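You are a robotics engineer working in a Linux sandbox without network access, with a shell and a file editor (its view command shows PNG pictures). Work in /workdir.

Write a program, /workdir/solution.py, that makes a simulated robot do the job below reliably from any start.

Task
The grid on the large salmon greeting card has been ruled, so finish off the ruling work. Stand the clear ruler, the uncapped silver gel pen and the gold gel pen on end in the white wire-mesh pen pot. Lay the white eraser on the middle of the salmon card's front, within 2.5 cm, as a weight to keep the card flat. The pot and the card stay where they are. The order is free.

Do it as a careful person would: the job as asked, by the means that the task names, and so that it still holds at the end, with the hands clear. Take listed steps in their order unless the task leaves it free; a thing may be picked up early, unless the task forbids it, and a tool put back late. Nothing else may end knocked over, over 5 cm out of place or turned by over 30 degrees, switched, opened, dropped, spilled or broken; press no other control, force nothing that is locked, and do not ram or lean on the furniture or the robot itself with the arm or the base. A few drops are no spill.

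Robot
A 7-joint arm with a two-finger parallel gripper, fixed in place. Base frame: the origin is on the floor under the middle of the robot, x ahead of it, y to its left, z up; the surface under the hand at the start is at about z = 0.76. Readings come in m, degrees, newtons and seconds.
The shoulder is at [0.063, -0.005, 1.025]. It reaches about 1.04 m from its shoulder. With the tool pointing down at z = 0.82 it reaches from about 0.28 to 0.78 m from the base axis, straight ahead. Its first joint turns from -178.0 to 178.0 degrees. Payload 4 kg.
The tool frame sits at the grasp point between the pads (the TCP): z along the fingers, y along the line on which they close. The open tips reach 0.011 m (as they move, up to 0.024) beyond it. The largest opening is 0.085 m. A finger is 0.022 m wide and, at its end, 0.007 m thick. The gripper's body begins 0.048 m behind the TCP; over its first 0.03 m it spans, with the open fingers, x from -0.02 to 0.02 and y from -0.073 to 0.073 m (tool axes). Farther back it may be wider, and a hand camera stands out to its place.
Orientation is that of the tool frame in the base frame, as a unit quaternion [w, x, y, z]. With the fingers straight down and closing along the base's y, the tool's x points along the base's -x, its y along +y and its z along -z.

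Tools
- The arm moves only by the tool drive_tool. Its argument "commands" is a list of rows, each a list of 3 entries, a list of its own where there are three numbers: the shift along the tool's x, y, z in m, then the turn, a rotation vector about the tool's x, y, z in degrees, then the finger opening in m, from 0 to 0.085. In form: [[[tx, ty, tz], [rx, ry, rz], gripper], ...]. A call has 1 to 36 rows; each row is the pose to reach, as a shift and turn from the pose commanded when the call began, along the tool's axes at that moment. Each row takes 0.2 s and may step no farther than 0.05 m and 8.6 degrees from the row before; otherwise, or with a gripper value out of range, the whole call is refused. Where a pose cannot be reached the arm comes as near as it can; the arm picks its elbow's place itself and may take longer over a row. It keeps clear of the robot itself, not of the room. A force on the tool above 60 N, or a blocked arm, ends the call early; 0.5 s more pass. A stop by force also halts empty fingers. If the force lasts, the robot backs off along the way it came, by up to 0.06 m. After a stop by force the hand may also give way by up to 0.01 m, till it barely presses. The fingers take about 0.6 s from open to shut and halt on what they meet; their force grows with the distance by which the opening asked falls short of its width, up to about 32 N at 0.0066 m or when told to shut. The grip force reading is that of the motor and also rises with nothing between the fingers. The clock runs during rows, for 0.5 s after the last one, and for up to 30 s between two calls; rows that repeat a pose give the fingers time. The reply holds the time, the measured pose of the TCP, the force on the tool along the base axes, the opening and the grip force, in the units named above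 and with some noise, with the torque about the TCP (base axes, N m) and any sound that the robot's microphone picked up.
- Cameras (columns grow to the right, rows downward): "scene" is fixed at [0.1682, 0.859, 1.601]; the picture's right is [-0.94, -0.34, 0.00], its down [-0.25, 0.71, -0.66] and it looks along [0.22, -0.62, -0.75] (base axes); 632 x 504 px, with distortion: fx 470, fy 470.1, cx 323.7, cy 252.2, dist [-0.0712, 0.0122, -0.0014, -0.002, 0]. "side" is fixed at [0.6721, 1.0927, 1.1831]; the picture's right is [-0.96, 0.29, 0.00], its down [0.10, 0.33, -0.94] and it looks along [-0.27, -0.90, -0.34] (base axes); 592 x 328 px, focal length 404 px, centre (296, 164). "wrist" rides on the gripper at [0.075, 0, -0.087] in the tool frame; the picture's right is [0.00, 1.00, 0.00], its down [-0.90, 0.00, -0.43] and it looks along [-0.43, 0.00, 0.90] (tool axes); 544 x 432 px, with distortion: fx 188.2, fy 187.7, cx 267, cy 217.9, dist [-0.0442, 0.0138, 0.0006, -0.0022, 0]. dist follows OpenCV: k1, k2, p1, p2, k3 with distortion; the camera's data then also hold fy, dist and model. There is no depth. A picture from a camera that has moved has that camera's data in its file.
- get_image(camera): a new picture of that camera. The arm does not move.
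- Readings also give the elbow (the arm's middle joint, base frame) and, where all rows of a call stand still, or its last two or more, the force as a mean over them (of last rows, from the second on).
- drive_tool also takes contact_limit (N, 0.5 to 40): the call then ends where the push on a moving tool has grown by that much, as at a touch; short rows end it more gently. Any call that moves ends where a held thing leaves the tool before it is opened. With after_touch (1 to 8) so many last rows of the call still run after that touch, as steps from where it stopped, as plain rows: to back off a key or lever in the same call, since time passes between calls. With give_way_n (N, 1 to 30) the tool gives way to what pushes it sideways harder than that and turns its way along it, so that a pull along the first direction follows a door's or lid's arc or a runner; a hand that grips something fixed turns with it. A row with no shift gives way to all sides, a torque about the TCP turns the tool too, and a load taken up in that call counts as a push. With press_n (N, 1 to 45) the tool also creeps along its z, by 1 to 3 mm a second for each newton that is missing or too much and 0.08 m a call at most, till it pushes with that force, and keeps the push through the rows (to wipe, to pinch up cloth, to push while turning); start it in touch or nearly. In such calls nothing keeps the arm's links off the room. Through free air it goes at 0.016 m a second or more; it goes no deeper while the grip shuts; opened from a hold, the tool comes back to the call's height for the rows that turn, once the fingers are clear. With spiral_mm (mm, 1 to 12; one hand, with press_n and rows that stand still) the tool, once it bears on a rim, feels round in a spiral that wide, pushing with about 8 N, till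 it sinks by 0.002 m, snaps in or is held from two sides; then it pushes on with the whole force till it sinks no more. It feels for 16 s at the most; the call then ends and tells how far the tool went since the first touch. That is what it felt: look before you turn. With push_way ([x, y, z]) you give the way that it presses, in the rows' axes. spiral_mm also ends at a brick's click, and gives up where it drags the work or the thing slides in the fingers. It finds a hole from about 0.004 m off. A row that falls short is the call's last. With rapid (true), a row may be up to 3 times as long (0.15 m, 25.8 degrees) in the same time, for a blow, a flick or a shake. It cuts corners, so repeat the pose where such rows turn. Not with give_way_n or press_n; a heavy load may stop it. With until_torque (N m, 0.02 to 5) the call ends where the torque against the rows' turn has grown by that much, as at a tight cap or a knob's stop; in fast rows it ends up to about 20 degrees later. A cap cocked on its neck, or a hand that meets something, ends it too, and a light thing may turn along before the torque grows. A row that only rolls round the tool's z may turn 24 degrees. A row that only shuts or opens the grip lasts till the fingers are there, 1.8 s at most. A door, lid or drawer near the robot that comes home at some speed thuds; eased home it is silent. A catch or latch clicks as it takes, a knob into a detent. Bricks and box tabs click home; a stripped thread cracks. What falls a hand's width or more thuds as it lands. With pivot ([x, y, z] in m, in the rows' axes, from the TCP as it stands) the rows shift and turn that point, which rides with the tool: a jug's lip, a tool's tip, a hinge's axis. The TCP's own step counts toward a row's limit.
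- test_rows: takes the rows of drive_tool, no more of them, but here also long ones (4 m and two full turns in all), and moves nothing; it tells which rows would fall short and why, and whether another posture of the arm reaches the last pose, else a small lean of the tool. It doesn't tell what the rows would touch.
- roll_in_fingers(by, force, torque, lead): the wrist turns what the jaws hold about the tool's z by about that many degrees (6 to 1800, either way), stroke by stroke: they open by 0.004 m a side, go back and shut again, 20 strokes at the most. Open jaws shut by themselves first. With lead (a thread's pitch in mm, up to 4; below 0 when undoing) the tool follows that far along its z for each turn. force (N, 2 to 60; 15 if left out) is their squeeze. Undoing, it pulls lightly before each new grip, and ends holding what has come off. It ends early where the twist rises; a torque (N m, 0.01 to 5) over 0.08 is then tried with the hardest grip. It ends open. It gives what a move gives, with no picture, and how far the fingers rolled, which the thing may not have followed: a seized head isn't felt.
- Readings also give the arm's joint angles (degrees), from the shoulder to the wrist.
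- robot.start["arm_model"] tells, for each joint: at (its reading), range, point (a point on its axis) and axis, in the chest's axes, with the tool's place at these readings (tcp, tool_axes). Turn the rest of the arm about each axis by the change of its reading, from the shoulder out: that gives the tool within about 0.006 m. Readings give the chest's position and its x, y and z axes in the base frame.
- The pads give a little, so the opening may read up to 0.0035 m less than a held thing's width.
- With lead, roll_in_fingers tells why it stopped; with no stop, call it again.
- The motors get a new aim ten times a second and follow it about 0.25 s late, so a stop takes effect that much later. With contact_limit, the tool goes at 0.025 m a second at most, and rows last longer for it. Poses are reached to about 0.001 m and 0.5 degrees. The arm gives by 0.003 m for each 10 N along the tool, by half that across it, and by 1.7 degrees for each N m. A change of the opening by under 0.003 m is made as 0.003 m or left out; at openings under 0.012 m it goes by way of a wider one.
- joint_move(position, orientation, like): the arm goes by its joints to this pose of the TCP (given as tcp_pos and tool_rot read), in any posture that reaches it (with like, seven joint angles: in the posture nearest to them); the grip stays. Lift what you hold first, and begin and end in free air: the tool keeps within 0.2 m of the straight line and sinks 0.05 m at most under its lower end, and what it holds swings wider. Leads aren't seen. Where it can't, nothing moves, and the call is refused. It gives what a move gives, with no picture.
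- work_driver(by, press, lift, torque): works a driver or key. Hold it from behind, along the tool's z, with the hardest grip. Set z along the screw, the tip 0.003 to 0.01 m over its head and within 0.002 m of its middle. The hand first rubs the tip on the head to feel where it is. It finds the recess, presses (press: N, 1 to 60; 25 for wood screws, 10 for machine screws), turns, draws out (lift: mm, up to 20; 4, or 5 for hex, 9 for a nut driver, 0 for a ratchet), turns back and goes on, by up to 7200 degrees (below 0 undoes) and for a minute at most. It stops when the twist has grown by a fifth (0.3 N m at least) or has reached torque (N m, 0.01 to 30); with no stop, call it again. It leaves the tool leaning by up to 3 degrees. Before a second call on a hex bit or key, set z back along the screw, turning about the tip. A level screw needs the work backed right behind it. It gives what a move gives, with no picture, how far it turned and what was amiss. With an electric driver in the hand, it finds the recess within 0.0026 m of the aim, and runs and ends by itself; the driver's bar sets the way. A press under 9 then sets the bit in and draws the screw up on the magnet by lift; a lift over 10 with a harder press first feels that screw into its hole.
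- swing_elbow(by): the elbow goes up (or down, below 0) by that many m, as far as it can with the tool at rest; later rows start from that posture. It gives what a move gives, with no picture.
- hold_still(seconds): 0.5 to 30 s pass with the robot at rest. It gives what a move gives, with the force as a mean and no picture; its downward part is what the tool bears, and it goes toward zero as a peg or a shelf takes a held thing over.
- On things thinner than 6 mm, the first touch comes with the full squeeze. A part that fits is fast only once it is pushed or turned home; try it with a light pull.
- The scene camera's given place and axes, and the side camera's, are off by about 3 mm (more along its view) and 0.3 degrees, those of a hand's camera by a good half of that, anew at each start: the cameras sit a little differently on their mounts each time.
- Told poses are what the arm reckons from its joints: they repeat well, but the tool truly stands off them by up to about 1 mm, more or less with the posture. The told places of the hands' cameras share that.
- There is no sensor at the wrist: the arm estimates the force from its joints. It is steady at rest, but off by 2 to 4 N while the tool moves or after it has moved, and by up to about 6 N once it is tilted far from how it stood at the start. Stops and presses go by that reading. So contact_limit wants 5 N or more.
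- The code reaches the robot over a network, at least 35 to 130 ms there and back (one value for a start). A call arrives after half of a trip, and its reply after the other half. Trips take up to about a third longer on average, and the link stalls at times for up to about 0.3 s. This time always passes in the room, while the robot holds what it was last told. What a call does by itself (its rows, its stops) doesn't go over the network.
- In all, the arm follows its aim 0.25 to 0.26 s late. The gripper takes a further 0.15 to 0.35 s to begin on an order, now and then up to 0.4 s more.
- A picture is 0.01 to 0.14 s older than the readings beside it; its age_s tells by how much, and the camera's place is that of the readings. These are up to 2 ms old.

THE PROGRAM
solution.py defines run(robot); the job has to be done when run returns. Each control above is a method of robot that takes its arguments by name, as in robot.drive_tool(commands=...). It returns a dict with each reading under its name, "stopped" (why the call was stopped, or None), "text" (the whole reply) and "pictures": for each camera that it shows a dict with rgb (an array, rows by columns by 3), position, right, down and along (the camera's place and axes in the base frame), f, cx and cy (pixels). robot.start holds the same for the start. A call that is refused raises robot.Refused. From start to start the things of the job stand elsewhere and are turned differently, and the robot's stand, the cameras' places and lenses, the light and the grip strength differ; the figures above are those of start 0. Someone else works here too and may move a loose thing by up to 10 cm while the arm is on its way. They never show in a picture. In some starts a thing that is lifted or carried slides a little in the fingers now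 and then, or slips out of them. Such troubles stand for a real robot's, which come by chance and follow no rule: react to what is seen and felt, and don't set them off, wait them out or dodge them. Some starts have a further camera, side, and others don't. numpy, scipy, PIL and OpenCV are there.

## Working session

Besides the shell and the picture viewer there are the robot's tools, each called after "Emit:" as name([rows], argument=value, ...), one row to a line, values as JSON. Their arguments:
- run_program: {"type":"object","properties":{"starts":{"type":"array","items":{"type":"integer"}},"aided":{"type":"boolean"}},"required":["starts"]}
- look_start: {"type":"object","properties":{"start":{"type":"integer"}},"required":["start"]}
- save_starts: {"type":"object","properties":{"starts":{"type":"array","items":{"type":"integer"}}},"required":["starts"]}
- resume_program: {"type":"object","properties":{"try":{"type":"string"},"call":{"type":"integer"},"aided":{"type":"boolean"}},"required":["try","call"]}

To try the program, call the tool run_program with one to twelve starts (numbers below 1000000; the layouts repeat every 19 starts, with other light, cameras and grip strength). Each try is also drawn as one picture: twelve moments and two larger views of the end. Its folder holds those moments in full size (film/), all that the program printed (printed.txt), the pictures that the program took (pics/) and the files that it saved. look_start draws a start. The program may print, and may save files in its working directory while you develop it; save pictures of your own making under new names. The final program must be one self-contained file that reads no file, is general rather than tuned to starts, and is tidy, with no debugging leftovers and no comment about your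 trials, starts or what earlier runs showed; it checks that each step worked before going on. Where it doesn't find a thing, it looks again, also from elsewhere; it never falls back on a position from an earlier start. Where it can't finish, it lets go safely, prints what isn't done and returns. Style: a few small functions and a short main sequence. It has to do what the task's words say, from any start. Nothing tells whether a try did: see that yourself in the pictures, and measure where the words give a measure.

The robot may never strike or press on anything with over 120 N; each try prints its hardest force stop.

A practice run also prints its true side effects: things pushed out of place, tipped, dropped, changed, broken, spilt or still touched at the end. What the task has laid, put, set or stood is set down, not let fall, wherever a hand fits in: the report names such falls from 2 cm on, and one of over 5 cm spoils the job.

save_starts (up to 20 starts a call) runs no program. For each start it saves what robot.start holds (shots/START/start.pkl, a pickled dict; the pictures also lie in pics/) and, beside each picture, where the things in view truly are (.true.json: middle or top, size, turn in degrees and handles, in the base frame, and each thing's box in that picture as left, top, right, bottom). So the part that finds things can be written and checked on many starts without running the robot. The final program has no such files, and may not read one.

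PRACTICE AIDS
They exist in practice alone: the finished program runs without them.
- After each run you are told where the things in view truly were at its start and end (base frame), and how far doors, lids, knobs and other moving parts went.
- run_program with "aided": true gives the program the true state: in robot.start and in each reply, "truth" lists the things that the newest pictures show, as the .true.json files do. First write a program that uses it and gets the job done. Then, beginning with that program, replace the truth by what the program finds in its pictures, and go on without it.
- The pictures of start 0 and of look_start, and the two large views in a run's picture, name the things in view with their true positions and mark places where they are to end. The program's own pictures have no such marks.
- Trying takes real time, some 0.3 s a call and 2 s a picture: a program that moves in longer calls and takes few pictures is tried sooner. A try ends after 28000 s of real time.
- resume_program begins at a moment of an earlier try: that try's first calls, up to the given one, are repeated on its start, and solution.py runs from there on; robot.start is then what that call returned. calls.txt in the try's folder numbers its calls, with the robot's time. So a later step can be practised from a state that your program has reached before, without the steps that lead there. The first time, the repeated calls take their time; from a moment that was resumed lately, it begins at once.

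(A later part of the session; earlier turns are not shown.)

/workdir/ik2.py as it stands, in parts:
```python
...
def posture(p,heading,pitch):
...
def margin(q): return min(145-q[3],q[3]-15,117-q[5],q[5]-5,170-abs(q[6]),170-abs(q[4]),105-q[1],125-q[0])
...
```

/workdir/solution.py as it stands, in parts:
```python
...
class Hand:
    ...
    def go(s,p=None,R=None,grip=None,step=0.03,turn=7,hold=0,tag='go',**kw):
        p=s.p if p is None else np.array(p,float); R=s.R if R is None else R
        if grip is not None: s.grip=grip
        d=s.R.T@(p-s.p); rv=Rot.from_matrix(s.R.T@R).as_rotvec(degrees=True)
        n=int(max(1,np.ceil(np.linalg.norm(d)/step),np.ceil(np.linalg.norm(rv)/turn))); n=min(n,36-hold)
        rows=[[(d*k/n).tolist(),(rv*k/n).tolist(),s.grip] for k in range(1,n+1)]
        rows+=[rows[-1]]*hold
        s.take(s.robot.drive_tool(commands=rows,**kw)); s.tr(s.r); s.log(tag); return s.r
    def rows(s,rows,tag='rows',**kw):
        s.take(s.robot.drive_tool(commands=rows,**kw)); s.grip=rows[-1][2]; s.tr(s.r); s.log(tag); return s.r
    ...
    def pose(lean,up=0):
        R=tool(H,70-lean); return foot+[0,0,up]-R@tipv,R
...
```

View /workdir/v/a.png

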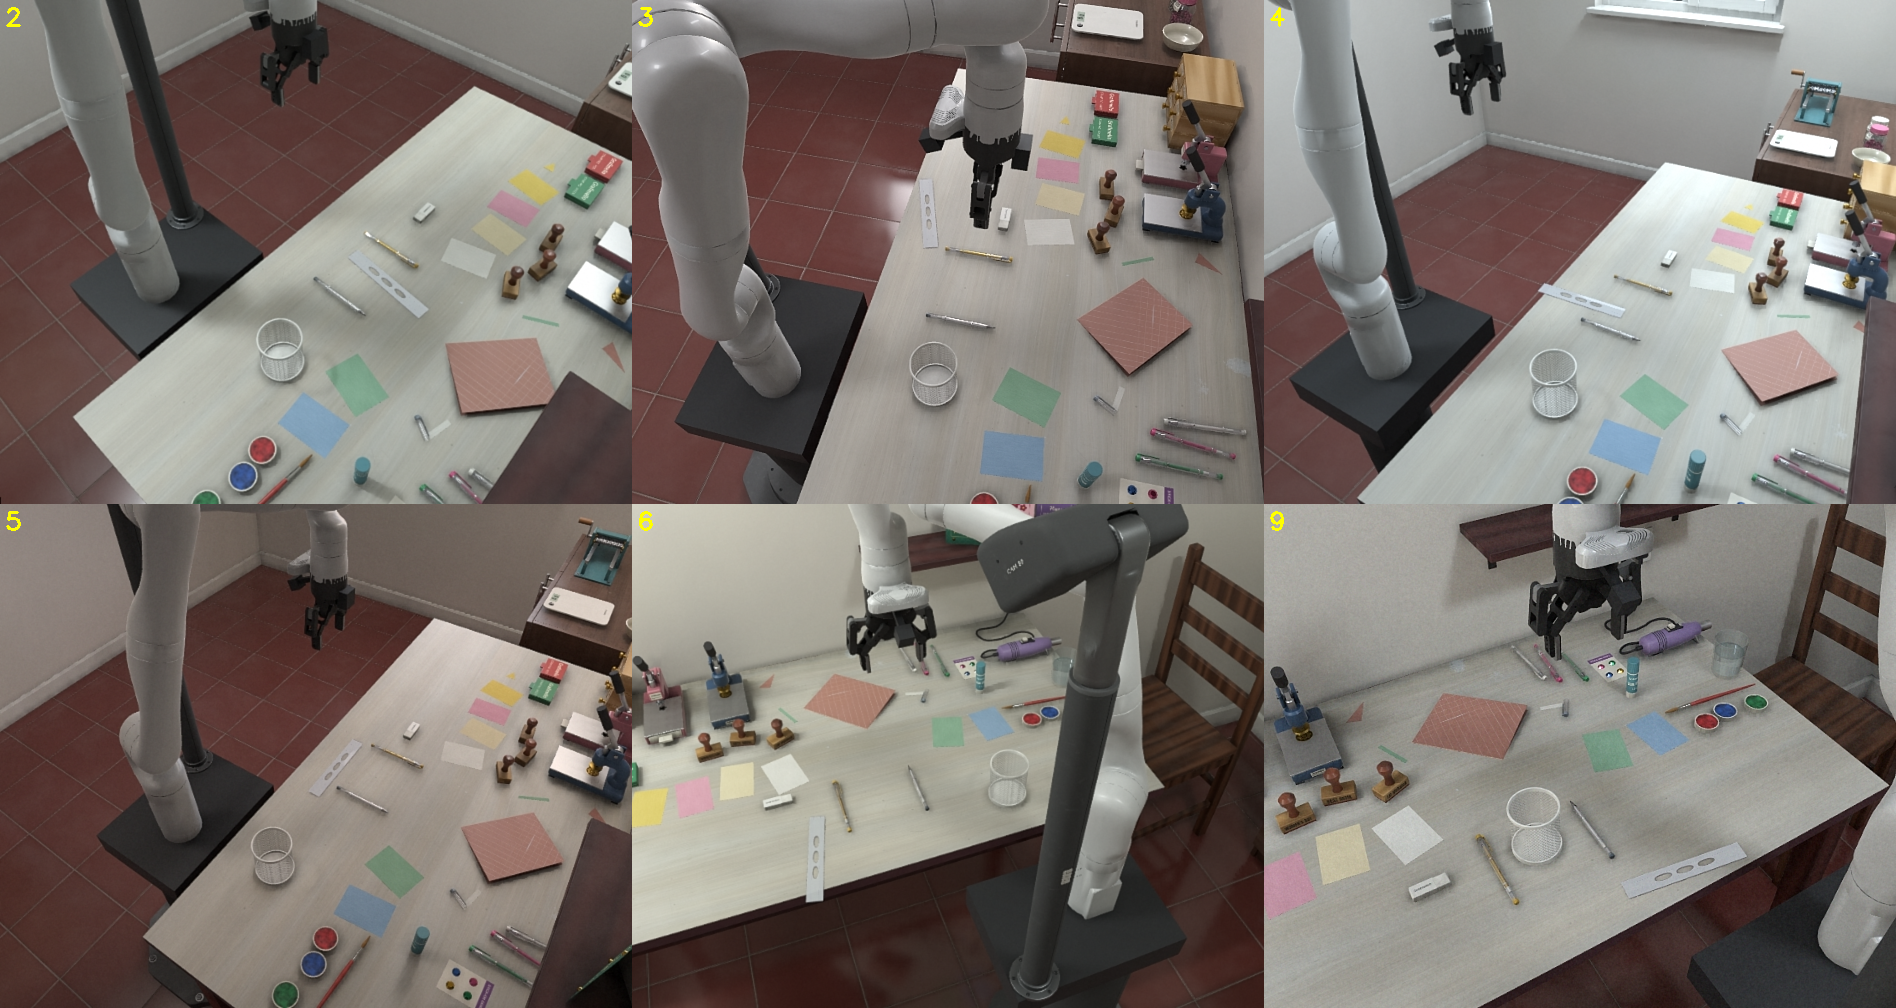

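```bash
cd /workdir && cat > m1.py <<'E'
from ik2 import *
np.set_printoptions(suppress=True,precision=0,linewidth=220)
hs=list(range(-210,1,10))
for pitch,z,dz in ((78,0.885,0.12),(66,0.88,0),(55,0.89,0.12),(70,0.945,0.14),(55,0.945,0.14),(40,0.945,0.14)):
  print('pitch',pitch,'\n'+' '*18,np.array(hs))
  for pot in [(0.374,0.073),(0.232,0.209),(0.444,0.323),(0.452,-0.06),(0.29,0.05),(0.345,0.176)]:
    az=np.degrees(np.arctan2(pot[1],pot[0]-0.06))
    print('  %-16s'%(pot,),'['+' '.join('%4d'%int(min(margin(posture(np.r_[pot,z+d],az+h,pitch)) for d in (0,dz))) for h in hs))
E
python3 m1.py
```

```text
pitch 78 
                   [-210 -200 -190 -180 -170 -160 -150 -140 -130 -120 -110 -100  -90  -80  -70  -60  -50  -40  -30  -20  -10    0]
  (0.374, 0.073)   [ -12  -15  -17  -18  -17  -15  -12   -8   -3    1    6   11   17   22   21   13    4   -4  -14  -26  -48  -60
  (0.232, 0.209)   [  -5   -7   -9   -9   -9   -7   -5   -2    1    5    9   14   19   20   14    8    0   -7  -16  -28  -43 -190
  (0.444, 0.323)   [ -42  -47  -52  -54  -52  -47  -42  -36  -30  -16   -6    3   11   20   27   33   26   16    7    0   -5  -10
  (0.452, -0.06)   [ -24  -29  -33  -34  -33  -29  -24  -18  -11   -5    1    8   15   21   27   21   12    2   -6  -16 -128 -189
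  (0.29, 0.05)     [  -1   -3   -4   -4   -4   -3   -1    1    4    8   12   16   20   20   13    6    0   -8  -16  -25  -35 -190
  (0.345, 0.176)   [ -14  -17  -19  -20  -19  -17  -14   -9   -5    0    5   11   17   22   23   14    5   -3  -13  -25  -50  -52
pitch 66 
                   [-210 -200 -190 -180 -170 -160 -150 -140 -130 -120 -110 -100  -90  -80  -70  -60  -50  -40  -30  -20  -10    0]
  (0.374, 0.073)   [   8    5    4    3    4    5    8   11   16   20   26   31   34   27   19   11    2   -5  -15  -28  -96  -61
  (0.232, 0.209)   [  15   13   12   11   12   13   15   18   22   26   30   33   27   20   13    6   -1   -9  -19  -82  -72  -41
  (0.444, 0.323)   [ -31  -34  -36  -37  -36  -34  -31  -27  -12    0    9   18   26   34   41   36   26   17    9    2   -2  -10
  (0.452, -0.06)   [  -3   -7  -10  -11  -10   -7   -3    1    6   13   19   26   32   38   29   20   11    2   -6  -15  -23  -28
  (0.29, 0.05)     [  20   18   17   17   17   18   20   23   26   29   33   28   23   16   10    3   -3  -11  -19  -35  -35  -35
  (0.345, 0.176)   [   6    3    1    1    1    3    6   10   14   19   24   30   35   28   20   12    4   -4  -14  -26 -101 -189
pitch 55 
                   [-210 -200 -190 -180 -170 -160 -150 -140 -130 -120 -110 -100  -90  -80  -70  -60  -50  -40  -30  -20  -10    0]
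  (0.374, 0.073)   [   2    0   -1   -1   -1    0    2    5    9   13   18   23   28   24   17    9    2   -5  -14  -23  -35  -35
  (0.232, 0.209)   [   7    6    4    4    4    6    7   10   13   16   20   24   23   17   11    4   -3  -11  -19  -35  -35 -190
  (0.444, 0.323)   [ -34  -37  -39  -40  -39  -37  -34  -26  -13   -3    6   15   23   32   40   36   27   19   12    6    2  -10
  (0.452, -0.06)   [  -7  -10  -13  -13  -13  -10   -7   -2    2    8   14   20   27   33   27   19   11    3   -4  -10  -16  -18
  (0.29, 0.05)     [  11    9    8    8    8    9   11   13   15   18   21   24   19   13    7    1   -5  -13  -22  -35  -35 -190
  (0.345, 0.176)   [   1   -1   -3   -3   -3   -1    1    4    8   13   18   23   28   26   18   11    3   -4  -12  -21  -35  -35
pitch 70 
                   [-210 -200 -190 -180 -170 -160 -150 -140 -130 -120 -110 -100  -90  -80  -70  -60  -50  -40  -30  -20  -10    0]
  (0.374, 0.073)   [ -16  -20  -22  -22  -22  -20  -16  -13   -8   -3    1    7   12   17   20   12    3   -5  -15  -28  -35 -189
  (0.232, 0.209)   [ -11  -13  -14  -15  -14  -13  -11   -8   -4    0    3    7   12   16   14    7    0   -9  -18  -35  -35 -190
  (0.444, 0.323)   [ -43  -48  -52  -54  -52  -48  -43  -37  -31  -18   -8    1   10   19   27   36   26   17    8    1   -3  -10
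  (0.452, -0.06)   [ -27  -33  -36  -38  -36  -33  -27  -21  -15   -8   -1    5   12   18   25   20   11    2   -6  -16  -25  -32
  (0.29, 0.05)     [  -7   -9  -10  -11  -10   -9   -7   -5   -2    0    4    8   11   15   11    4   -2  -10  -18  -31  -35 -190
  (0.345, 0.176)   [ -18  -21  -24  -24  -24  -21  -18  -14   -9   -4    1    6   12   17   21   13    4   -4  -14  -26 -132  -35
pitch 55 
                   [-210 -200 -190 -180 -170 -160 -150 -140 -130 -120 -110 -100  -90  -80  -70  -60  -50  -40  -30  -20  -10    0]
  (0.374, 0.073)   [  -7  -10  -12  -12  -12  -10   -7   -4    0    3    8   13   18   23   19   12    4   -2  -10  -17  -23  -26
  (0.232, 0.209)   [  -3   -5   -6   -6   -6   -5   -3    0    2    6    9   13   17   19   13    6    0   -7  -14  -22  -31 -190
  (0.444, 0.323)   [ -38  -42  -44  -45  -44  -42  -38  -34  -25  -12   -2    7   16   25   33   37   29   21   14    9    5 -189
  (0.452, -0.06)   [ -17  -21  -24  -25  -24  -21  -17  -12   -6    0    5   12   18   25   29   21   13    6    0   -7  -11  -13
  (0.29, 0.05)     [   0   -2   -3   -3   -3   -2    0    1    4    7   10   13   16   15    9    3   -2   -9  -15  -23  -32 -190
  (0.345, 0.176)   [  -9  -12  -13  -14  -13  -12   -9   -5   -1    3    8   13   18   24   21   13    6   -1   -8  -15  -21  -24
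pitch 40 
                   [-210 -200 -190 -180 -170 -160 -150 -140 -130 -120 -110 -100  -90  -80  -70  -60  -50  -40  -30  -20  -10    0]
  (0.374, 0.073)   [   2    0    0   -1    0    0    2    5    8   12   16   20   24   25   20   14    9    3    0   -4   -7  -10
  (0.232, 0.209)   [   6    4    3    3    3    4    6    8   10   13   16   20   23   18   13    8    3   -1   -6   -9  -12 -189
  (0.444, 0.323)   [ -31  -33  -35  -35  -35  -33  -31  -22  -11   -2    5   13   21   29   37   41   35   29   24   15    5 -189
  (0.452, -0.06)   [  -4   -7   -9  -10   -9   -7   -4   -1    3    8   13   19   24   31   30   24   18   13    8    4    2  -10
  (0.29, 0.05)     [   7    6    5    5    5    6    7    9   11   14   16   19   18   14    9    4    0   -4   -8  -12  -14  -15
  (0.345, 0.176)   [   1    0   -1   -2   -1    0    1    4    7   11   15   20   25   27   21   16   10    5    0   -3   -5  -10
```

```bash
mkdir -p /workdir/src && cd /workdir/src && cat > a_head.py <<'E'
"""Lays the eraser on the salmon card and stands both gel pens and the ruler in the pen pot."""
from collections import namedtuple

import cv2
import numpy as np
from scipy.spatial.transform import Rotation

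# Heights above the floor and sizes of the things, in m.
TABLE, CARD_TOP, POT_FLOOR, POT_RIM, POT_RADIUS = 0.760, 0.767, 0.764, 0.858, 0.040
ERASER, SILVER, GOLD, RULER = "eraser", "silver gel pen", "gold gel pen", "clear ruler"
LENGTH = {ERASER: 0.062, SILVER: 0.141, GOLD: 0.150, RULER: 0.210}
WIDTH = {ERASER: 0.022, SILVER: 0.009, GOLD: 0.012, RULER: 0.032}
CARRY, HIGH = 0.915, 1.02

SHOULDER, UPPER_ARM, FOREARM, WRIST_TO_TCP = np.array([0.06, 0.0, 1.025]), 0.421, 0.314, 0.31
# Balls that enclose the hand (x, y, z, radius in the tool frame): fingers, links, cameras, wrist.
HAND_BALLS = np.array(
    [(0, side * y, z, r) for side in (-1, 1)
     for y, z, r in ((0.02, 0.008, 0.016), (0.035, -0.02, 0.018), (0.05, -0.06, 0.022))]
    + [(0.075, 0, -0.097, 0.03), (-0.055, 0, -0.11, 0.03)]
    + [(0, 0, z, 0.046) for z in (-0.09, -0.13, -0.18, -0.24)])

Place = namedtuple("Place", "xy angle")


class Setback(Exception):
    """A step did not work out and has to be begun again."""


def wrap(angle, period=360):
    return (angle + period / 2) % period - period / 2


def direction(angle):
    return np.array([np.cos(np.radians(angle)), np.sin(np.radians(angle))])


def bearing(vector):
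    return np.degrees(np.arctan2(vector[1], vector[0]))


def at(xy, z):
    return np.array([xy[0], xy[1], z])


E
cat > b_motion.py <<'E'
# ---------------------------------------------------------------- moving

def tool_axes(angles):
    """Tool axes for (heading, pitch, roll). The camera sits opposite the heading; at pitch 0 the
    fingers point down, at 90 along the heading; roll turns the hand about the heading."""
    heading, pitch, roll = angles
    return Rotation.from_euler("ZXY", [heading, roll, 180 - pitch], degrees=True).as_matrix()


def in_range(heading, xy):
    """The heading, give or take whole turns, that the last joint can reach above xy."""
    middle = bearing(xy[:2] - SHOULDER[:2]) - 180
    return middle + wrap(heading - middle)


def posture(tcp, angles):
    """Joint angles that reach a pose with the elbow up."""
    axes = tool_axes(angles)
    wrist = tcp - WRIST_TO_TCP * axes[:, 2] - SHOULDER
    reach = np.linalg.norm(wrist)
    bend = np.arccos(np.clip((reach**2 - UPPER_ARM**2 - FOREARM**2) / (2 * UPPER_ARM * FOREARM), -1, 1))
    lean = np.arccos(wrist[2] / reach) - np.arctan2(FOREARM * np.sin(bend), UPPER_ARM + FOREARM * np.cos(bend))
    swing, lean, bend = bearing(wrist), np.degrees(lean), np.degrees(bend)
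    forearm = Rotation.from_euler("ZY", [swing, lean + bend], degrees=True).as_matrix()
    twist, flex, spin = Rotation.from_matrix(forearm.T @ axes).as_euler("ZYZ", degrees=True)
    spin = 180 + angles[0] - swing + wrap(swing - angles[0] - spin)
    return np.array([swing, lean, 0, bend, -twist, flex, spin])


def joint_room(tcp, angles):
    """Degrees left to the nearest joint limit in a pose."""
    q = posture(tcp, angles)
    return min(105 - q[0], 145 - q[3], q[3] - 10, 170 - abs(q[4]), 117 - q[5], 170 - abs(q[6]))


def pot_room(tcp, angles, pot, filled):
    """Gap between the hand in a pose and the pot with the pens that lean out of it."""
    balls = tcp + HAND_BALLS[:, :3] @ tool_axes(angles).T
    apart = np.linalg.norm(balls[:, :2] - pot, axis=1)
    drums = [(POT_RADIUS, TABLE, POT_RIM)] + filled * [(0.06, POT_RIM, 0.9)]
    gaps = [np.hypot(np.maximum(apart - radius, 0), balls[:, 2] - np.clip(balls[:, 2], low, high))
            for radius, low, high in drums]
    return np.min(gaps - HAND_BALLS[:, 3])


class Hand:
    """The robot's hand, moved in the base frame."""

    def __init__(self, robot):
        self.robot, self.opening = robot, 0.085
        self.read(robot.start)

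    def read(self, reply):
        turn = Rotation.from_quat(np.roll(reply["tool_rot"], -1))
        heading, roll, flip = turn.as_euler("ZXY", degrees=True)
        joints = reply["joint angles"]
        near = joints[0] + joints[6] - 180
        self.angles = np.array([near + wrap(heading - near), wrap(180 - flip), roll])
        self.tcp, self.axes = np.array(reply["tcp_pos"]), turn.as_matrix()
        self.width, self.stopped = reply["gripper_width"], reply["stopped"]

    def point(self, offset):
        return self.tcp + self.axes @ offset

    def drive(self, rows, **options):
        self.read(self.robot.drive_tool(commands=rows, **options))

    def move(self, target, angles=None, offset=np.zeros(3), step=0.04, turn=7, **options):
        """Takes the tool point `offset` straight to `target` while the angles change evenly."""
        first = np.r_[self.point(offset), self.angles]
        last = np.r_[target, self.angles if angles is None else angles]
        swept = np.abs(last - first)[3:].sum()
        length = np.linalg.norm((last - first)[:3]) + np.radians(swept) * np.linalg.norm(offset)
        count = int(np.ceil(max(length / step, swept / turn, 1)))
        poses = np.linspace(first, last, count + 1)[1:]
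        for part in np.array_split(poses, int(np.ceil(max(count / 34, swept / 150)))):
            self.drive([self.row(pose, offset) for pose in part], **options)
            if self.stopped:
                if "contact_limit" in options:
                    return
                raise Setback(f"the move was stopped: {self.stopped}")
            if np.linalg.norm(self.point(offset) - part[-1, :3]) > 0.01:
                raise Setback("the arm fell short of a pose")

    def row(self, pose, offset):
        axes = tool_axes(pose[3:])
        shift = self.axes.T @ (pose[:3] - axes @ offset - self.tcp)
        turn = Rotation.from_matrix(self.axes.T @ axes).as_rotvec(degrees=True)
        return [shift.tolist(), turn.tolist(), self.opening]

    def shift(self, by, **options):
        self.move(self.tcp + by, **options)

    def rise(self, z):
        if self.tcp[2] < z - 0.005:
            self.move(at(self.tcp, z), step=0.025)

    def touch_down(self, depth):
        """Sinks until something is felt; tells whether that happened within `depth`."""
        self.shift([0, 0, -depth], step=0.003, contact_limit=5)
        return bool(self.stopped)

    def grip(self, *openings):
        self.opening = openings[-1]
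        self.drive([[[0, 0, 0], [0, 0, 0], opening] for opening in openings for _ in range(3)])

    def jump(self, tcp, angles):
        """Goes by the joints, which also brings the elbow back up."""
        turn = np.roll(Rotation.from_matrix(tool_axes(angles)).as_quat(), 1)
        self.read(self.robot.joint_move(position=tcp.tolist(), orientation=turn.tolist(),
                                        like=posture(tcp, angles).tolist()))

    def look(self, camera="wrist"):
        return self.robot.get_image(camera=camera)["pictures"][camera]


E
cat > d_steps.py <<'E'
# ---------------------------------------------------------------- the job

Grip = namedtuple("Grip", "tcp angles reach")
TIP, HOLE_TIP, RULER_HOLD = 0.0235, 0.0185, 0.010
OVERHANG = 0.062


def low_corner(pitch, tip=TIP):
    """How far the lowest corner of the fingers lies under the TCP."""
    return tip * np.cos(np.radians(pitch)) + 0.011 * abs(np.sin(np.radians(pitch)))


def grip_at(place, reach, pitch, z=TABLE):
    """Pose with the fingertips at height z astride a thing, `reach` along it from its middle."""
    heading = place.angle + (180 if reach < 0 else 0)
    xy = place.xy + reach * direction(place.angle)
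    angles = np.array([in_range(heading, xy), pitch, 0])
    tcp = at(xy - 0.02 * tool_axes(angles)[:2, 2], z + low_corner(pitch))
    return Grip(tcp, angles, reach)


def best_grip(job, grips):
    """The first of the grips that leaves room enough, or else the one that leaves most."""
    def ease(grip):
        poses = [grip.tcp + [0, 0, up] for up in (0, 0.03, 0.06, 0.1)]
        return min(1, *(joint_room(p, grip.angles) / 12 for p in poses),
                   *(pot_room(p, grip.angles, job.pot, bool(job.standing)) / 0.015 for p in poses))
    grip = max(grips, key=ease)
    if ease(grip) <= 0:
        raise Setback("no grip is within reach")
    return grip


def pen_grip(job, place, name):
    """Near the writing end where there is room, so that the pen comes to stand on its back end."""
    front, back = LENGTH[name] / 2 - 0.02, 0.014 - LENGTH[name] / 2
    return best_grip(job, [grip_at(place, reach, pitch) for reach in (front, back) for pitch in (-12, -25, -35)])


def eraser_grip(job, place, name):
    return best_grip(job, [grip_at(place._replace(angle=place.angle + turn), 0, pitch)
                           for pitch in (-25, -35) for turn in (0, 180)])


def approach(job, name, plan, opening, back=0.0):
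    """Brings the open hand just over a thing, and follows it until the picture agrees."""
    hand, place = job.hand, job.find(name)
    hand.grip(opening)
    for _ in range(5):
        grip = plan(job, place, name)
        over = grip.tcp + at(back * direction(grip.angles[0]), 0.03)
        if np.linalg.norm(over - hand.tcp) > 0.025 or np.abs(grip.angles - hand.angles).max() > 15:
            hand.rise(0.94)
            hand.move(at(over, 0.94), grip.angles)
        hand.move(over, grip.angles, step=0.025)
        last, place = place, job.find_close(name, place)
        again = plan(job, place, name)
        if np.linalg.norm(place.xy - last.xy) < 0.005 and np.abs(again.angles - grip.angles).max() < 5:
            return place, again
    raise Setback(f"the {name} could not be fixed in the picture")


def check_held(hand, name):
    if not WIDTH[name] - 0.005 < hand.width < WIDTH[name] + 0.005:
        raise Setback(f"the {name} is not in the fingers")


def pick_up(job, name, plan):
    """Grips a thing that lies on the table; returns its middle and long axis in the tool frame."""
    hand = job.hand
    place, grip = approach(job, name, plan, WIDTH[name] + 0.024)
    hand.move(grip.tcp + [0, 0, 0.017], grip.angles, step=0.01)
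    hand.touch_down(0.022)
    job.note("touch", hand.tcp[2] - grip.tcp[2])
    hand.shift([0, 0, 0.003])
    hand.grip(WIDTH[name] + 0.006, 0.0)
    job.note("gripped", name)
    check_held(hand, name)
    height = 0.006 if name == ERASER else 0.0045
    middle = hand.axes.T @ (at(place.xy, TABLE + height) - hand.tcp) * [1, 0, 1]
    axis = hand.axes.T @ at(-direction(hand.angles[0]), 0)
    return middle, axis


def lay_eraser(job):
    hand = job.hand
    middle, _ = pick_up(job, ERASER, eraser_grip)
    pitch = hand.angles[1]
    hand.rise(CARRY)
    job.note("lifted", ERASER)
    outward = bearing(job.card - SHOULDER[:2])
    angles = [outward - 180, pitch, 0]
    hand.move(at(job.card - 0.1 * direction(outward), CARRY - 0.02), angles, middle)
    job.note("card", ERASER)
    hand.move(at(job.card, CARD_TOP + 0.025), angles, middle, step=0.025)
    job.note("over", ERASER)
    check_held(hand, ERASER)
    hand.touch_down(0.035)
    job.note("down", ERASER)
    hand.shift([0, 0, 0.001])
    hand.grip(0.03, 0.045)
    hand.shift([0, 0, 0.04], step=0.02)
    job.note("left", ERASER)
    hand.move(at(job.card - 0.1 * direction(outward), CARRY), step=0.025)
    job.note("check", ERASER)


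def pot_heading(pot):
    """The heading from which the arm has most room to work over the pot."""
    headings = bearing(pot - SHOULDER[:2]) + np.arange(-110, -50, 5)
    return max(headings, key=lambda heading: min(
        joint_room(at(pot, z), (heading, 75, 0)) for z in (0.88, 1.07)))


def stand_in_pot(job, name, foot, pitch, spot, lean):
    """Lowers the held thing's foot to a spot in the pot (ahead, left), leans it and lets go."""
    hand = job.hand
    hand.move(at(hand.point(foot), CARRY), offset=foot, step=0.025)
    job.note("lifted", name)
    heading = pot_heading(job.pot)
    hand.move(at(job.pot - 0.03 * direction(heading), CARRY), (heading, 10, 0), foot)
    job.note("pot", name)
    check_held(hand, name)
    xy = job.pot + spot[0] * direction(heading) + spot[1] * direction(heading + 90)
    upright = np.array([heading, 90 + pitch, 0])
    hand.move(at(xy, CARRY), upright, foot)
    job.note("upright", name)
    hand.move(at(xy, POT_RIM + 0.02), upright, foot, step=0.02)
    job.note("rim", name)
    check_held(hand, name)
    hand.touch_down(POT_RIM + 0.02 - POT_FLOOR + 0.01)
    job.note("seated", name, hand.point(foot))
    hand.move(hand.point(foot) + [0, 0, 0.002], upright + lean, foot, turn=3)
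    job.note("leaned", name)
    hand.grip(WIDTH[name] + 0.016)
    job.note("opened", name)
    hand.shift(-0.05 * hand.axes[:, 2], step=0.01)
    job.note("backed", name)
    hand.rise(HIGH + 0.02)
    job.standing.append(name)
    hand.grip(0.085)
    hand.move(at(job.pot + 0.03 * direction(heading), HIGH), (heading, -25, 0))
    job.note("top", name)


def stand_pen(job, name):
    middle, axis = pick_up(job, name, pen_grip)
    ahead = -0.008 if job.standing else 0.006
    stand_in_pot(job, name, middle + axis * LENGTH[name] / 2, job.hand.angles[1], (ahead, 0.016), (0, 0, 15))


def hole_grip(place, heading):
    """Pose with a corner of each finger in one of the ruler's outer holes."""
    angles = np.array([heading, -35, 0])
    return Grip(at(place.xy, TABLE) - tool_axes(angles) @ [-0.011, 0, HOLE_TIP], angles, 0)


def slide_ease(job, way):
    """How much room the arm, the hand and the ruler have along a way of (x, y, heading) rows."""
    worst = 1
    for x, y, heading in np.vstack([np.linspace(a, b, 9) for a, b in zip(way, way[1:])]):
        xy, along = np.array([x, y]), direction(heading + 90)
        grip = hole_grip(Place(xy, 0), heading)
        nearest = xy + along * np.clip((job.pot - xy) @ along, -0.105, 0.105)
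        worst = min(worst, joint_room(grip.tcp, grip.angles) / 12,
                    pot_room(grip.tcp, grip.angles, job.pot, bool(job.standing)) / 0.02,
                    (np.linalg.norm(nearest - job.pot) - POT_RADIUS - WIDTH[RULER] / 2) / 0.02)
    return worst


def overhang_grip(place):
    angles = np.array([in_range(place.angle + 180, place.xy), -20, 0])
    hold = at(place.xy - 0.072 * direction(place.angle), TABLE + 0.001)
    return Grip(hold - tool_axes(angles) @ [0, 0, RULER_HOLD], angles, -0.072)


def slide_way(job, place):
    """The shortest roomy way that leaves the ruler jutting straight out over the table's edge."""
    inward, side = direction(job.edge.angle), direction(job.edge.angle + 90)
    ways = []
    for offset in np.arange(0.38, 0.6, 0.04):
        goal = job.edge.xy + (LENGTH[RULER] / 2 - OVERHANG) * inward + (offset - job.edge.xy @ side) * side
        for first in (in_range(place.angle + turn, place.xy) for turn in (90, -90)):
            for last in (in_range(job.edge.angle + turn, goal) for turn in (90, -90)):
                start, end = np.r_[place.xy, first], np.r_[goal, last]
                for moved, turned in ((0.5, 0.5), (0.7, 0.2), (0.3, 0.8), (1, 0), (0, 1)):
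                    cost = np.linalg.norm(goal - place.xy) + abs(last - first) / 400 + abs(moved - turned) / 50
                    ways.append((cost, [start, start + (end - start) * [moved, moved, turned], end]))
    best, most = None, 0
    for _, way in sorted(ways, key=lambda entry: entry[0]):
        ease = slide_ease(job, way)
        if ease > most:
            best, most = way, ease
        if most >= 1:
            break
    if best is None:
        raise Setback("there is no room to slide the ruler")
    return best


def slide_ruler(job):
    """Pinches the ruler through its holes and slides it until one end juts over the table's edge."""
    hand = job.hand
    place, grip = approach(job, RULER, lambda job, place, name: hole_grip(place, slide_way(job, place)[0][2]),
                           0.064, back=0.03)
    way = slide_way(job, place)
    hand.move(grip.tcp + [0, 0, 0.01], grip.angles, step=0.015)
    hand.touch_down(0.018)
    job.note("touch", hand.tcp[2] - grip.tcp[2])
    hand.grip(0.052, 0.042)
    job.note("pinch", RULER, way)
    if hand.width < 0.045:
        raise Setback("the fingers missed the ruler's holes")
    hand.shift([0, 0, 0.0025])
    corner = np.array([-0.011, 0, HOLE_TIP])
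    z = hand.point(corner)[2]
    for x, y, heading in way[1:]:
        hand.move([x, y, z], (heading, -35, 0), corner, step=0.01, turn=5)
    job.note("slid", RULER)
    hand.grip(0.06)
    hand.shift([0, 0, 0.04], step=0.02)
    return Place(way[-1][:2], job.edge.angle)


def stand_ruler(job):
    hand = job.hand
    job.known[RULER] = slide_ruler(job)
    def plan(job, place, name):
        return overhang_grip(place._replace(angle=job.edge.angle + wrap(place.angle - job.edge.angle, 180)))
    place, grip = approach(job, RULER, plan, 0.05)
    hand.move(grip.tcp, grip.angles, step=0.004, contact_limit=6)
    job.note("astride", RULER)
    hand.grip(0.038, 0.027)
    job.note("gripped", RULER)
    check_held(hand, RULER)
    foot = hand.axes.T @ (at(place.xy - direction(hand.angles[0]) * LENGTH[RULER] / 2, TABLE + 0.001) - hand.tcp)
    pitch = hand.angles[1]
    hand.shift([0, 0, 0.015], step=0.01)
    job.note("raised", RULER)
    stand_in_pot(job, RULER, foot * [1, 0, 1], pitch, (0.02, 0), (0, -6, 0))


E
cat > z_aided.py <<'E'
import pickle, time
np.set_printoptions(suppress=True, precision=4, linewidth=200)
class Job:
    def __init__(s, robot):
        s.robot=robot; s.hand=Hand(robot); s.standing=[]; s.known={}; s.truth={}; s.n=0; s.f=open('log.txt','w'); s.tr(robot.start)
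        d=robot.drive_tool
        class R:
            def __getattr__(_,k):
                f=getattr(robot,k)
                if k not in('drive_tool','joint_move'): return f
                def g(**kw):
                    r=f(**kw); s.last=r
                    print('     ',k,len(kw.get('commands',[])),r['t'],r['tcp_pos'],r['joint angles'],r['ft_force'],r['gripper_width'],r['grasp_force'],(r['stopped'] or '')[:90],r.get('sound',''),file=s.f,flush=True); return r
                return g
        s.hand.robot=R()
    def tr(s,r):
        t=r.get('truth') or []
        if isinstance(t,dict): t=t.get('things',t)
        for x in t:
            o=s.truth.get(x['name'])
            s.truth[x['name']]=x
        return [x['name'] for x in t]
    def pic(s,tag,cam='wrist'):
        r=s.robot.get_image(camera=cam); seen=s.tr(r); s.n+=1; h=s.hand
        p=dict(r['pictures'][cam])
        pickle.dump(dict(pic=p,p=h.tcp,R=h.axes,angles=h.angles,truth=dict(s.truth),seen=seen,w=h.width),open(f'p{s.n:02d}_{cam}_{tag}.pkl','wb'))
    def note(s,tag,*a):
        h=s.hand; out=''
        if a and isinstance(a[0],str):
            if tag not in('opened','astride','leaned','raised'): s.pic(tag+'_'+a[0].split()[0])
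            t=s.truth[a[0]]; out=f"in hand {h.axes.T@(np.array(t['centre'])-h.tcp)} true {t['centre']} yaw {t['yaw']} tilt {t['tilt']} z {t['foot_top_z']}"
            if tag=='top': out+=str([(n,s.truth[n]['centre'],s.truth[n]['tilt'],s.truth[n]['foot_top_z']) for n in s.standing+['pen pot']])
        print(tag,*a,'w',h.width,out,file=s.f,flush=True)
    def true(s,name):
        t=s.truth[name]; c=np.array(t['centre'][:2]); a=t['yaw']+(90 if 'pen' in name else 0)
        if name==GOLD: c=c+0.0045*direction(a)
        return Place(c,a)
    def survey(s):
        h=s.hand; h.rise(HIGH); h.grip(0.085)
        for i,y in enumerate((-0.17,0.11,0.39)):
            (h.move if i else h.jump)(np.array([0.42,y,HIGH]),(-90,-25,0)); s.pic('survey')
        s.pot=np.array(s.truth['pen pot']['centre'][:2]); s.card=np.array(s.truth['card front']['centre'][:2])
        s.edge=Place(np.array([s.card[0]-0.521,0]),0) if not hasattr(s,'edge') else s.edge
    def find(s,name): return s.true(name)
    def find_close(s,name,place):
        s.pic('close_'+name.split()[0]); p=s.true(name); print('close',name,place,p,file=s.f,flush=True); return p
def run(robot):
    job=Job(robot); job.survey()
    pens=sorted([SILVER,GOLD],key=lambda n:np.linalg.norm(job.true(n).xy-job.pot))
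    for f,a in [(lay_eraser,()),(stand_pen,(pens[0],)),(stand_pen,(pens[1],)),(stand_ruler,())]:
        for k in range(3):
            try: f(job,*a); break
            except Setback as e:
                print('SETBACK',f.__name__,a,e); print('SETBACK',e,file=job.f); job.pic('setback'); job.pic('setback','scene'); job.hand.grip(0.06); job.survey()
    job.survey(); job.pic('end','scene')
E
cd /workdir && cat src/a_head.py src/b_motion.py src/d_steps.py src/z_aided.py > solution.py && python3 - <<'E'
import json,glob,time
from solution import *
class J: pass
for s in range(19):
    th={}
    for f in glob.glob(f'shots/{s}/pics/*.true.json'):
        for t in json.load(open(f))['things']: th[t['name']]=t
    j=Job.__new__(Job); j.truth=th; j.pot=np.array(th['pen pot']['centre'][:2]); j.card=np.array(th['card front']['centre'][:2]); j.edge=Place(np.array([j.card[0]-0.521,0]),0); j.standing=[]
    pens=sorted([SILVER,GOLD],key=lambda n:np.linalg.norm(j.true(n).xy-j.pot)); out=[]
    for n,pl in [(ERASER,eraser_grip),(pens[0],pen_grip),(pens[1],pen_grip)]:
        try:
            g=pl(j,j.true(n),n); out.append((n[:4],g.angles[:2].round().tolist(),round(pot_room(g.tcp,g.angles,j.pot,bool(j.standing))*1000),round(joint_room(g.tcp,g.angles))))
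        except Setback as e: out.append((n,str(e)))
        if n!=ERASER: j.standing.append(n)
    t=time.time()
    try: w=slide_way(j,j.true(RULER)); e=slide_ease(j,w); g=overhang_grip(Place(w[-1][:2],0))
    except Setback as ex: w=[];e=-1
    print(s,out,'H',round(pot_heading(j.pot)),'\n      ',np.round(w,2).tolist(),round(e,2),round(joint_room(g.tcp,g.angles)),round(time.time()-t,2))
E
```

```text
Traceback (most recent call last):
  File "<stdin>", line 8, in <module>
KeyError: 'centre'
```

```bash
cd /workdir && sed -i "s/s.truth\['card front'\]\['centre'\]/s.truth['card front']['top']/" src/z_aided.py && cat src/a_head.py src/b_motion.py src/d_steps.py src/z_aided.py > solution.py && cat > plan_test.py <<'E'
import json,glob,time
from solution import *
for s in range(19):
    th={}
    for f in glob.glob(f'shots/{s}/pics/*.true.json'):
        for t in json.load(open(f))['things']: th[t['name']]=t
    j=Job.__new__(Job); j.truth=th; j.pot=np.array(th['pen pot']['centre'][:2]); j.card=np.array(th['card front']['top'][:2]); j.edge=Place(np.array([j.card[0]-0.521,0]),0); j.standing=[]
    pens=sorted([SILVER,GOLD],key=lambda n:np.linalg.norm(j.true(n).xy-j.pot)); out=[]
    for n,pl in [(ERASER,eraser_grip),(pens[0],pen_grip),(pens[1],pen_grip)]:
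        try:
            g=pl(j,j.true(n),n); out.append((n[:4],g.angles[:2].round().tolist(),round(pot_room(g.tcp,g.angles,j.pot,bool(j.standing))*1000),round(joint_room(g.tcp,g.angles))))
        except Setback as e: out.append((n,str(e)))
        if n!=ERASER: j.standing.append(n)
    t=time.time()
    try: w=slide_way(j,j.true(RULER)); e=slide_ease(j,w); g=overhang_grip(Place(w[-1][:2],0))
    except Setback as ex: w=[];e=-1
    print(s,out,'H',round(pot_heading(j.pot)),'\n      ',np.round(w,2).tolist(),round(e,2),round(joint_room(g.tcp,g.angles)),round(time.time()-t,2))
E
python3 plan_test.py
```

```text
0 [('eras', [-90.0, -25.0], 341, 55), ('silv', [-0.0, -12.0], 111, 17), ('gold', [0.0, -12.0], 256, 31)] H -57 
       [[0.22, 0.46, -1.0], [0.23, 0.5, -45.5], [0.24, 0.54, -90.0]] 1 15 0.15
1 [('eras', [-90.0, -25.0], 380, 56), ('silv', [-0.0, -12.0], 143, 17), ('gold', [0.0, -12.0], 292, 31)] H -65 
       [[0.26, 0.35, -9.0], [0.25, 0.45, -49.5], [0.24, 0.54, -90.0]] 1 15 0.18
2 [('eras', [-90.0, -25.0], 321, 52), ('silv', [0.0, -12.0], 83, 13), ('gold', [-0.0, -12.0], 230, 27)] H -63 
       [[0.43, 0.33, -96.0], [0.34, 0.43, -93.0], [0.24, 0.54, -90.0]] 1 15 0.14
3 [('eras', [-90.0, -25.0], 252, 46), ('silv', [0.0, -12.0], 63, 8), ('gold', [0.0, -12.0], 196, 23)] H -63 
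       [[0.24, 0.45, 18.0], [0.24, 0.49, -36.0], [0.24, 0.54, -90.0]] 1 15 0.22
4 [('eras', [-90.0, -25.0], 335, 57), ('silv', [-0.0, -12.0], 117, 16), ('gold', [0.0, -12.0], 261, 30)] H -59 
       [[0.33, 0.34, -268.0], [0.31, 0.4, -269.0], [0.29, 0.46, -270.0]] 0.69 21 0.44
5 [('eras', [-90.0, -25.0], 359, 52), ('silv', [-0.0, -12.0], 184, 17), ('gold', [0.0, -12.0], 321, 31)] H -70 
       [[0.27, 0.34, 0.0], [0.26, 0.44, -45.0], [0.24, 0.54, -90.0]] 1 15 0.23
6 [('eras', [-90.0, -25.0], 330, 63), ('silv', [-180.0, -12.0], 68, 18), ('gold', [0.0, -12.0], 258, 26)] H -65 
       [[0.32, 0.48, -103.0], [0.31, 0.49, -96.5], [0.29, 0.5, -90.0]] 0.79 21 0.34
7 [('eras', [-90.0, -25.0], 403, 55), ('silv', [-0.0, -12.0], 178, 17), ('gold', [0.0, -12.0], 323, 31)] H -73 
       [[0.31, 0.34, -269.0], [0.28, 0.42, -269.5], [0.24, 0.5, -270.0]] 0.4 15 0.33
8 [('eras', [-90.0, -25.0], 233, 57), ('silv', [-0.0, -12.0], 72, 16), ('gold', [0.0, -12.0], 185, 30)] H -37 
       [[0.42, 0.36, -64.0], [0.36, 0.41, -77.0], [0.29, 0.46, -90.0]] 1 21 0.05
9 [('eras', [-90.0, -25.0], 7, 58), ('gold', [0.0, -25.0], 17, 23), ('silv', [-180.0, -25.0], 17, 9)] H -25 
       [[0.28, 0.14, -9.0], [0.29, 0.28, -49.5], [0.29, 0.42, -90.0]] 0.1 22 0.34
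10 [('eras', [-90.0, -25.0], 291, 59), ('silv', [0.0, -12.0], 94, 13), ('gold', [-0.0, -12.0], 217, 27)] H -56 
       [[0.37, 0.34, -94.0], [0.33, 0.4, -90.8], [0.24, 0.54, -90.0]] 0.86 15 0.35
11 [('eras', [-90.0, -25.0], 210, 39), ('silv', [0.0, -12.0], 7, 8), ('gold', [0.0, -12.0], 149, 23)] H -58 
       [[0.31, 0.25, -260.0], [0.28, 0.37, -265.0], [0.24, 0.5, -270.0]] 0.4 15 0.34
12 [('eras', [-90.0, -25.0], 223, 55), ('silv', [-0.0, -12.0], 101, 17), ('gold', [0.0, -12.0], 198, 31)] H -44 
       [[0.31, 0.36, -273.0], [0.28, 0.43, -271.5], [0.24, 0.5, -270.0]] 0.4 15 0.33
13 [('eras', [-90.0, -25.0], 456, 58), ('silv', [-0.0, -12.0], 231, 16), ('gold', [0.0, -12.0], 381, 30)] H -74 
       [[0.29, 0.3, -20.0], [0.29, 0.38, -55.0], [0.29, 0.46, -90.0]] 1 21 0.06
14 [('eras', [-90.0, -25.0], 318, 56), ('silv', [0.0, -12.0], 80, 13), ('gold', [-0.0, -12.0], 228, 27)] H -63 
       [[0.36, 0.3, -85.0], [0.24, 0.58, -85.0], [0.24, 0.58, -90.0]] 0.95 15 0.35
15 [('eras', [-90.0, -25.0], 316, 42), ('silv', [0.0, -12.0], 84, 8), ('gold', [0.0, -12.0], 232, 23)] H -71 
       [[0.23, 0.24, 15.0], [0.23, 0.35, -37.5], [0.24, 0.46, -90.0]] 0.25 15 0.37
16 [('eras', [-90.0, -25.0], 259, 46), ('silv', [0.0, -12.0], 95, 8), ('gold', [0.0, -12.0], 219, 23)] H -63 
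       [[0.22, 0.3, 5.0], [0.23, 0.4, -42.5], [0.24, 0.5, -90.0]] 0.87 15 0.34
17 [('eras', [-90.0, -25.0], 43, 62), ('silv', [-180.0, -12.0], 37, 12), ('gold', [-180.0, -25.0], 24, 28)] H -27 
       [[0.28, 0.38, -6.0], [0.29, 0.42, -48.0], [0.29, 0.46, -90.0]] 1 21 0.08
18 [('eras', [-90.0, -25.0], 241, 51), ('silv', [-0.0, -12.0], 50, 17), ('gold', [0.0, -12.0], 169, 31)] H -38 
       [[0.26, 0.43, -7.0], [0.25, 0.49, -48.5], [0.24, 0.54, -90.0]] 1 15 0.16
```

Emit:
run_program(starts=[0], aided=true)

```text
start 0: the program ran to its end; ended at 284 s after 183 calls; force stops 0; side effects: none; picture: runs/011_start0/film.png
truly, at the start (base frame, m): clear ruler middle [0.223, 0.459, 0.761], turned -91.0 degrees; pen pot middle [0.374, 0.073, 0.809], turned 32.0 degrees; silver gel pen middle [0.38, 0.28, 0.764], turned -90.0 degrees; gold gel pen middle [0.38, 0.45, 0.765], turned -90.0 degrees; eraser middle [0.438, 0.584, 0.766], turned -90.0 degrees; card front top [0.721, 0.35, 0.767], turned -90.0 degrees; green note card middle [0.53, 0.155, 0.76], turned -107.0 degrees; gold pen cap middle [0.433, 0.449, 0.766], turned -90.0 degrees; blue note card middle [0.522, 0.045, 0.76], turned -85.0 degrees; glue stick cap middle [0.645, 0.025, 0.835], turned -90.0 degrees
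truly, at the end (base frame, m): clear ruler middle [0.393, 0.046, 0.869], turned -56.0 degrees; pen pot middle [0.374, 0.073, 0.809], turned 32.0 degrees; silver gel pen middle [0.376, 0.064, 0.822], turned -99.0 degrees; gold gel pen middle [0.357, 0.088, 0.832], turned -150.0 degrees; eraser middle [0.722, 0.35, 0.767], turned -152.0 degrees; card front top [0.722, 0.35, 0.761], turned -90.0 degrees; white note card middle [0.525, 0.55, 0.76], turned -76.0 degrees; gold pen cap middle [0.339, 0.087, 0.879], turned -152.0 degrees; rubber stamp middle [0.635, 0.54, 0.793], turned -66.0 degrees; green note card middle [0.53, 0.155, 0.76], turned -107.0 degrees; cream note card middle [0.54, 0.656, 0.76], turned -97.0 degrees; card cover middle [0.721, 0.35, 0.761], turned to 0.4 degrees (shut 0.0, open 178.0); salmon greeting card middle [0.72, 0.35, 0.76], turned -90.0 degrees; rubber stamp middle [0.665, 0.625, 0.793], turned -103.0 degrees; green card offcut middle [0.725, 0.51, 0.76], turned -65.0 degrees; grey pen cap middle [0.671, 0.166, 0.765], turned 60.0 degrees
truly, parts that move: heat tool switch slides from 0 (shut) to 13 (open) mm: 0 at the start, 0 to 0 on the way, 0 at the end; card cover turns from 0 (shut) to 178 (open) degrees: 4.9 at the start, -0 to 4.9 on the way, 0.4 at the end; embossing press lever turns from 0 (shut) to 50 (open) degrees: -0 at the start, -0 to -0 on the way, -0 at the end; punch catch drawer slides from 0 (shut) to 115 (open) mm: 0 at the start, 0 to 0 on the way, 0 at the end
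SETBACK stand_pen ('silver gel pen',) the silver gel pen is not in the fingers
SETBACK stand_pen ('silver gel pen',) the silver gel pen is not in the fingers
```

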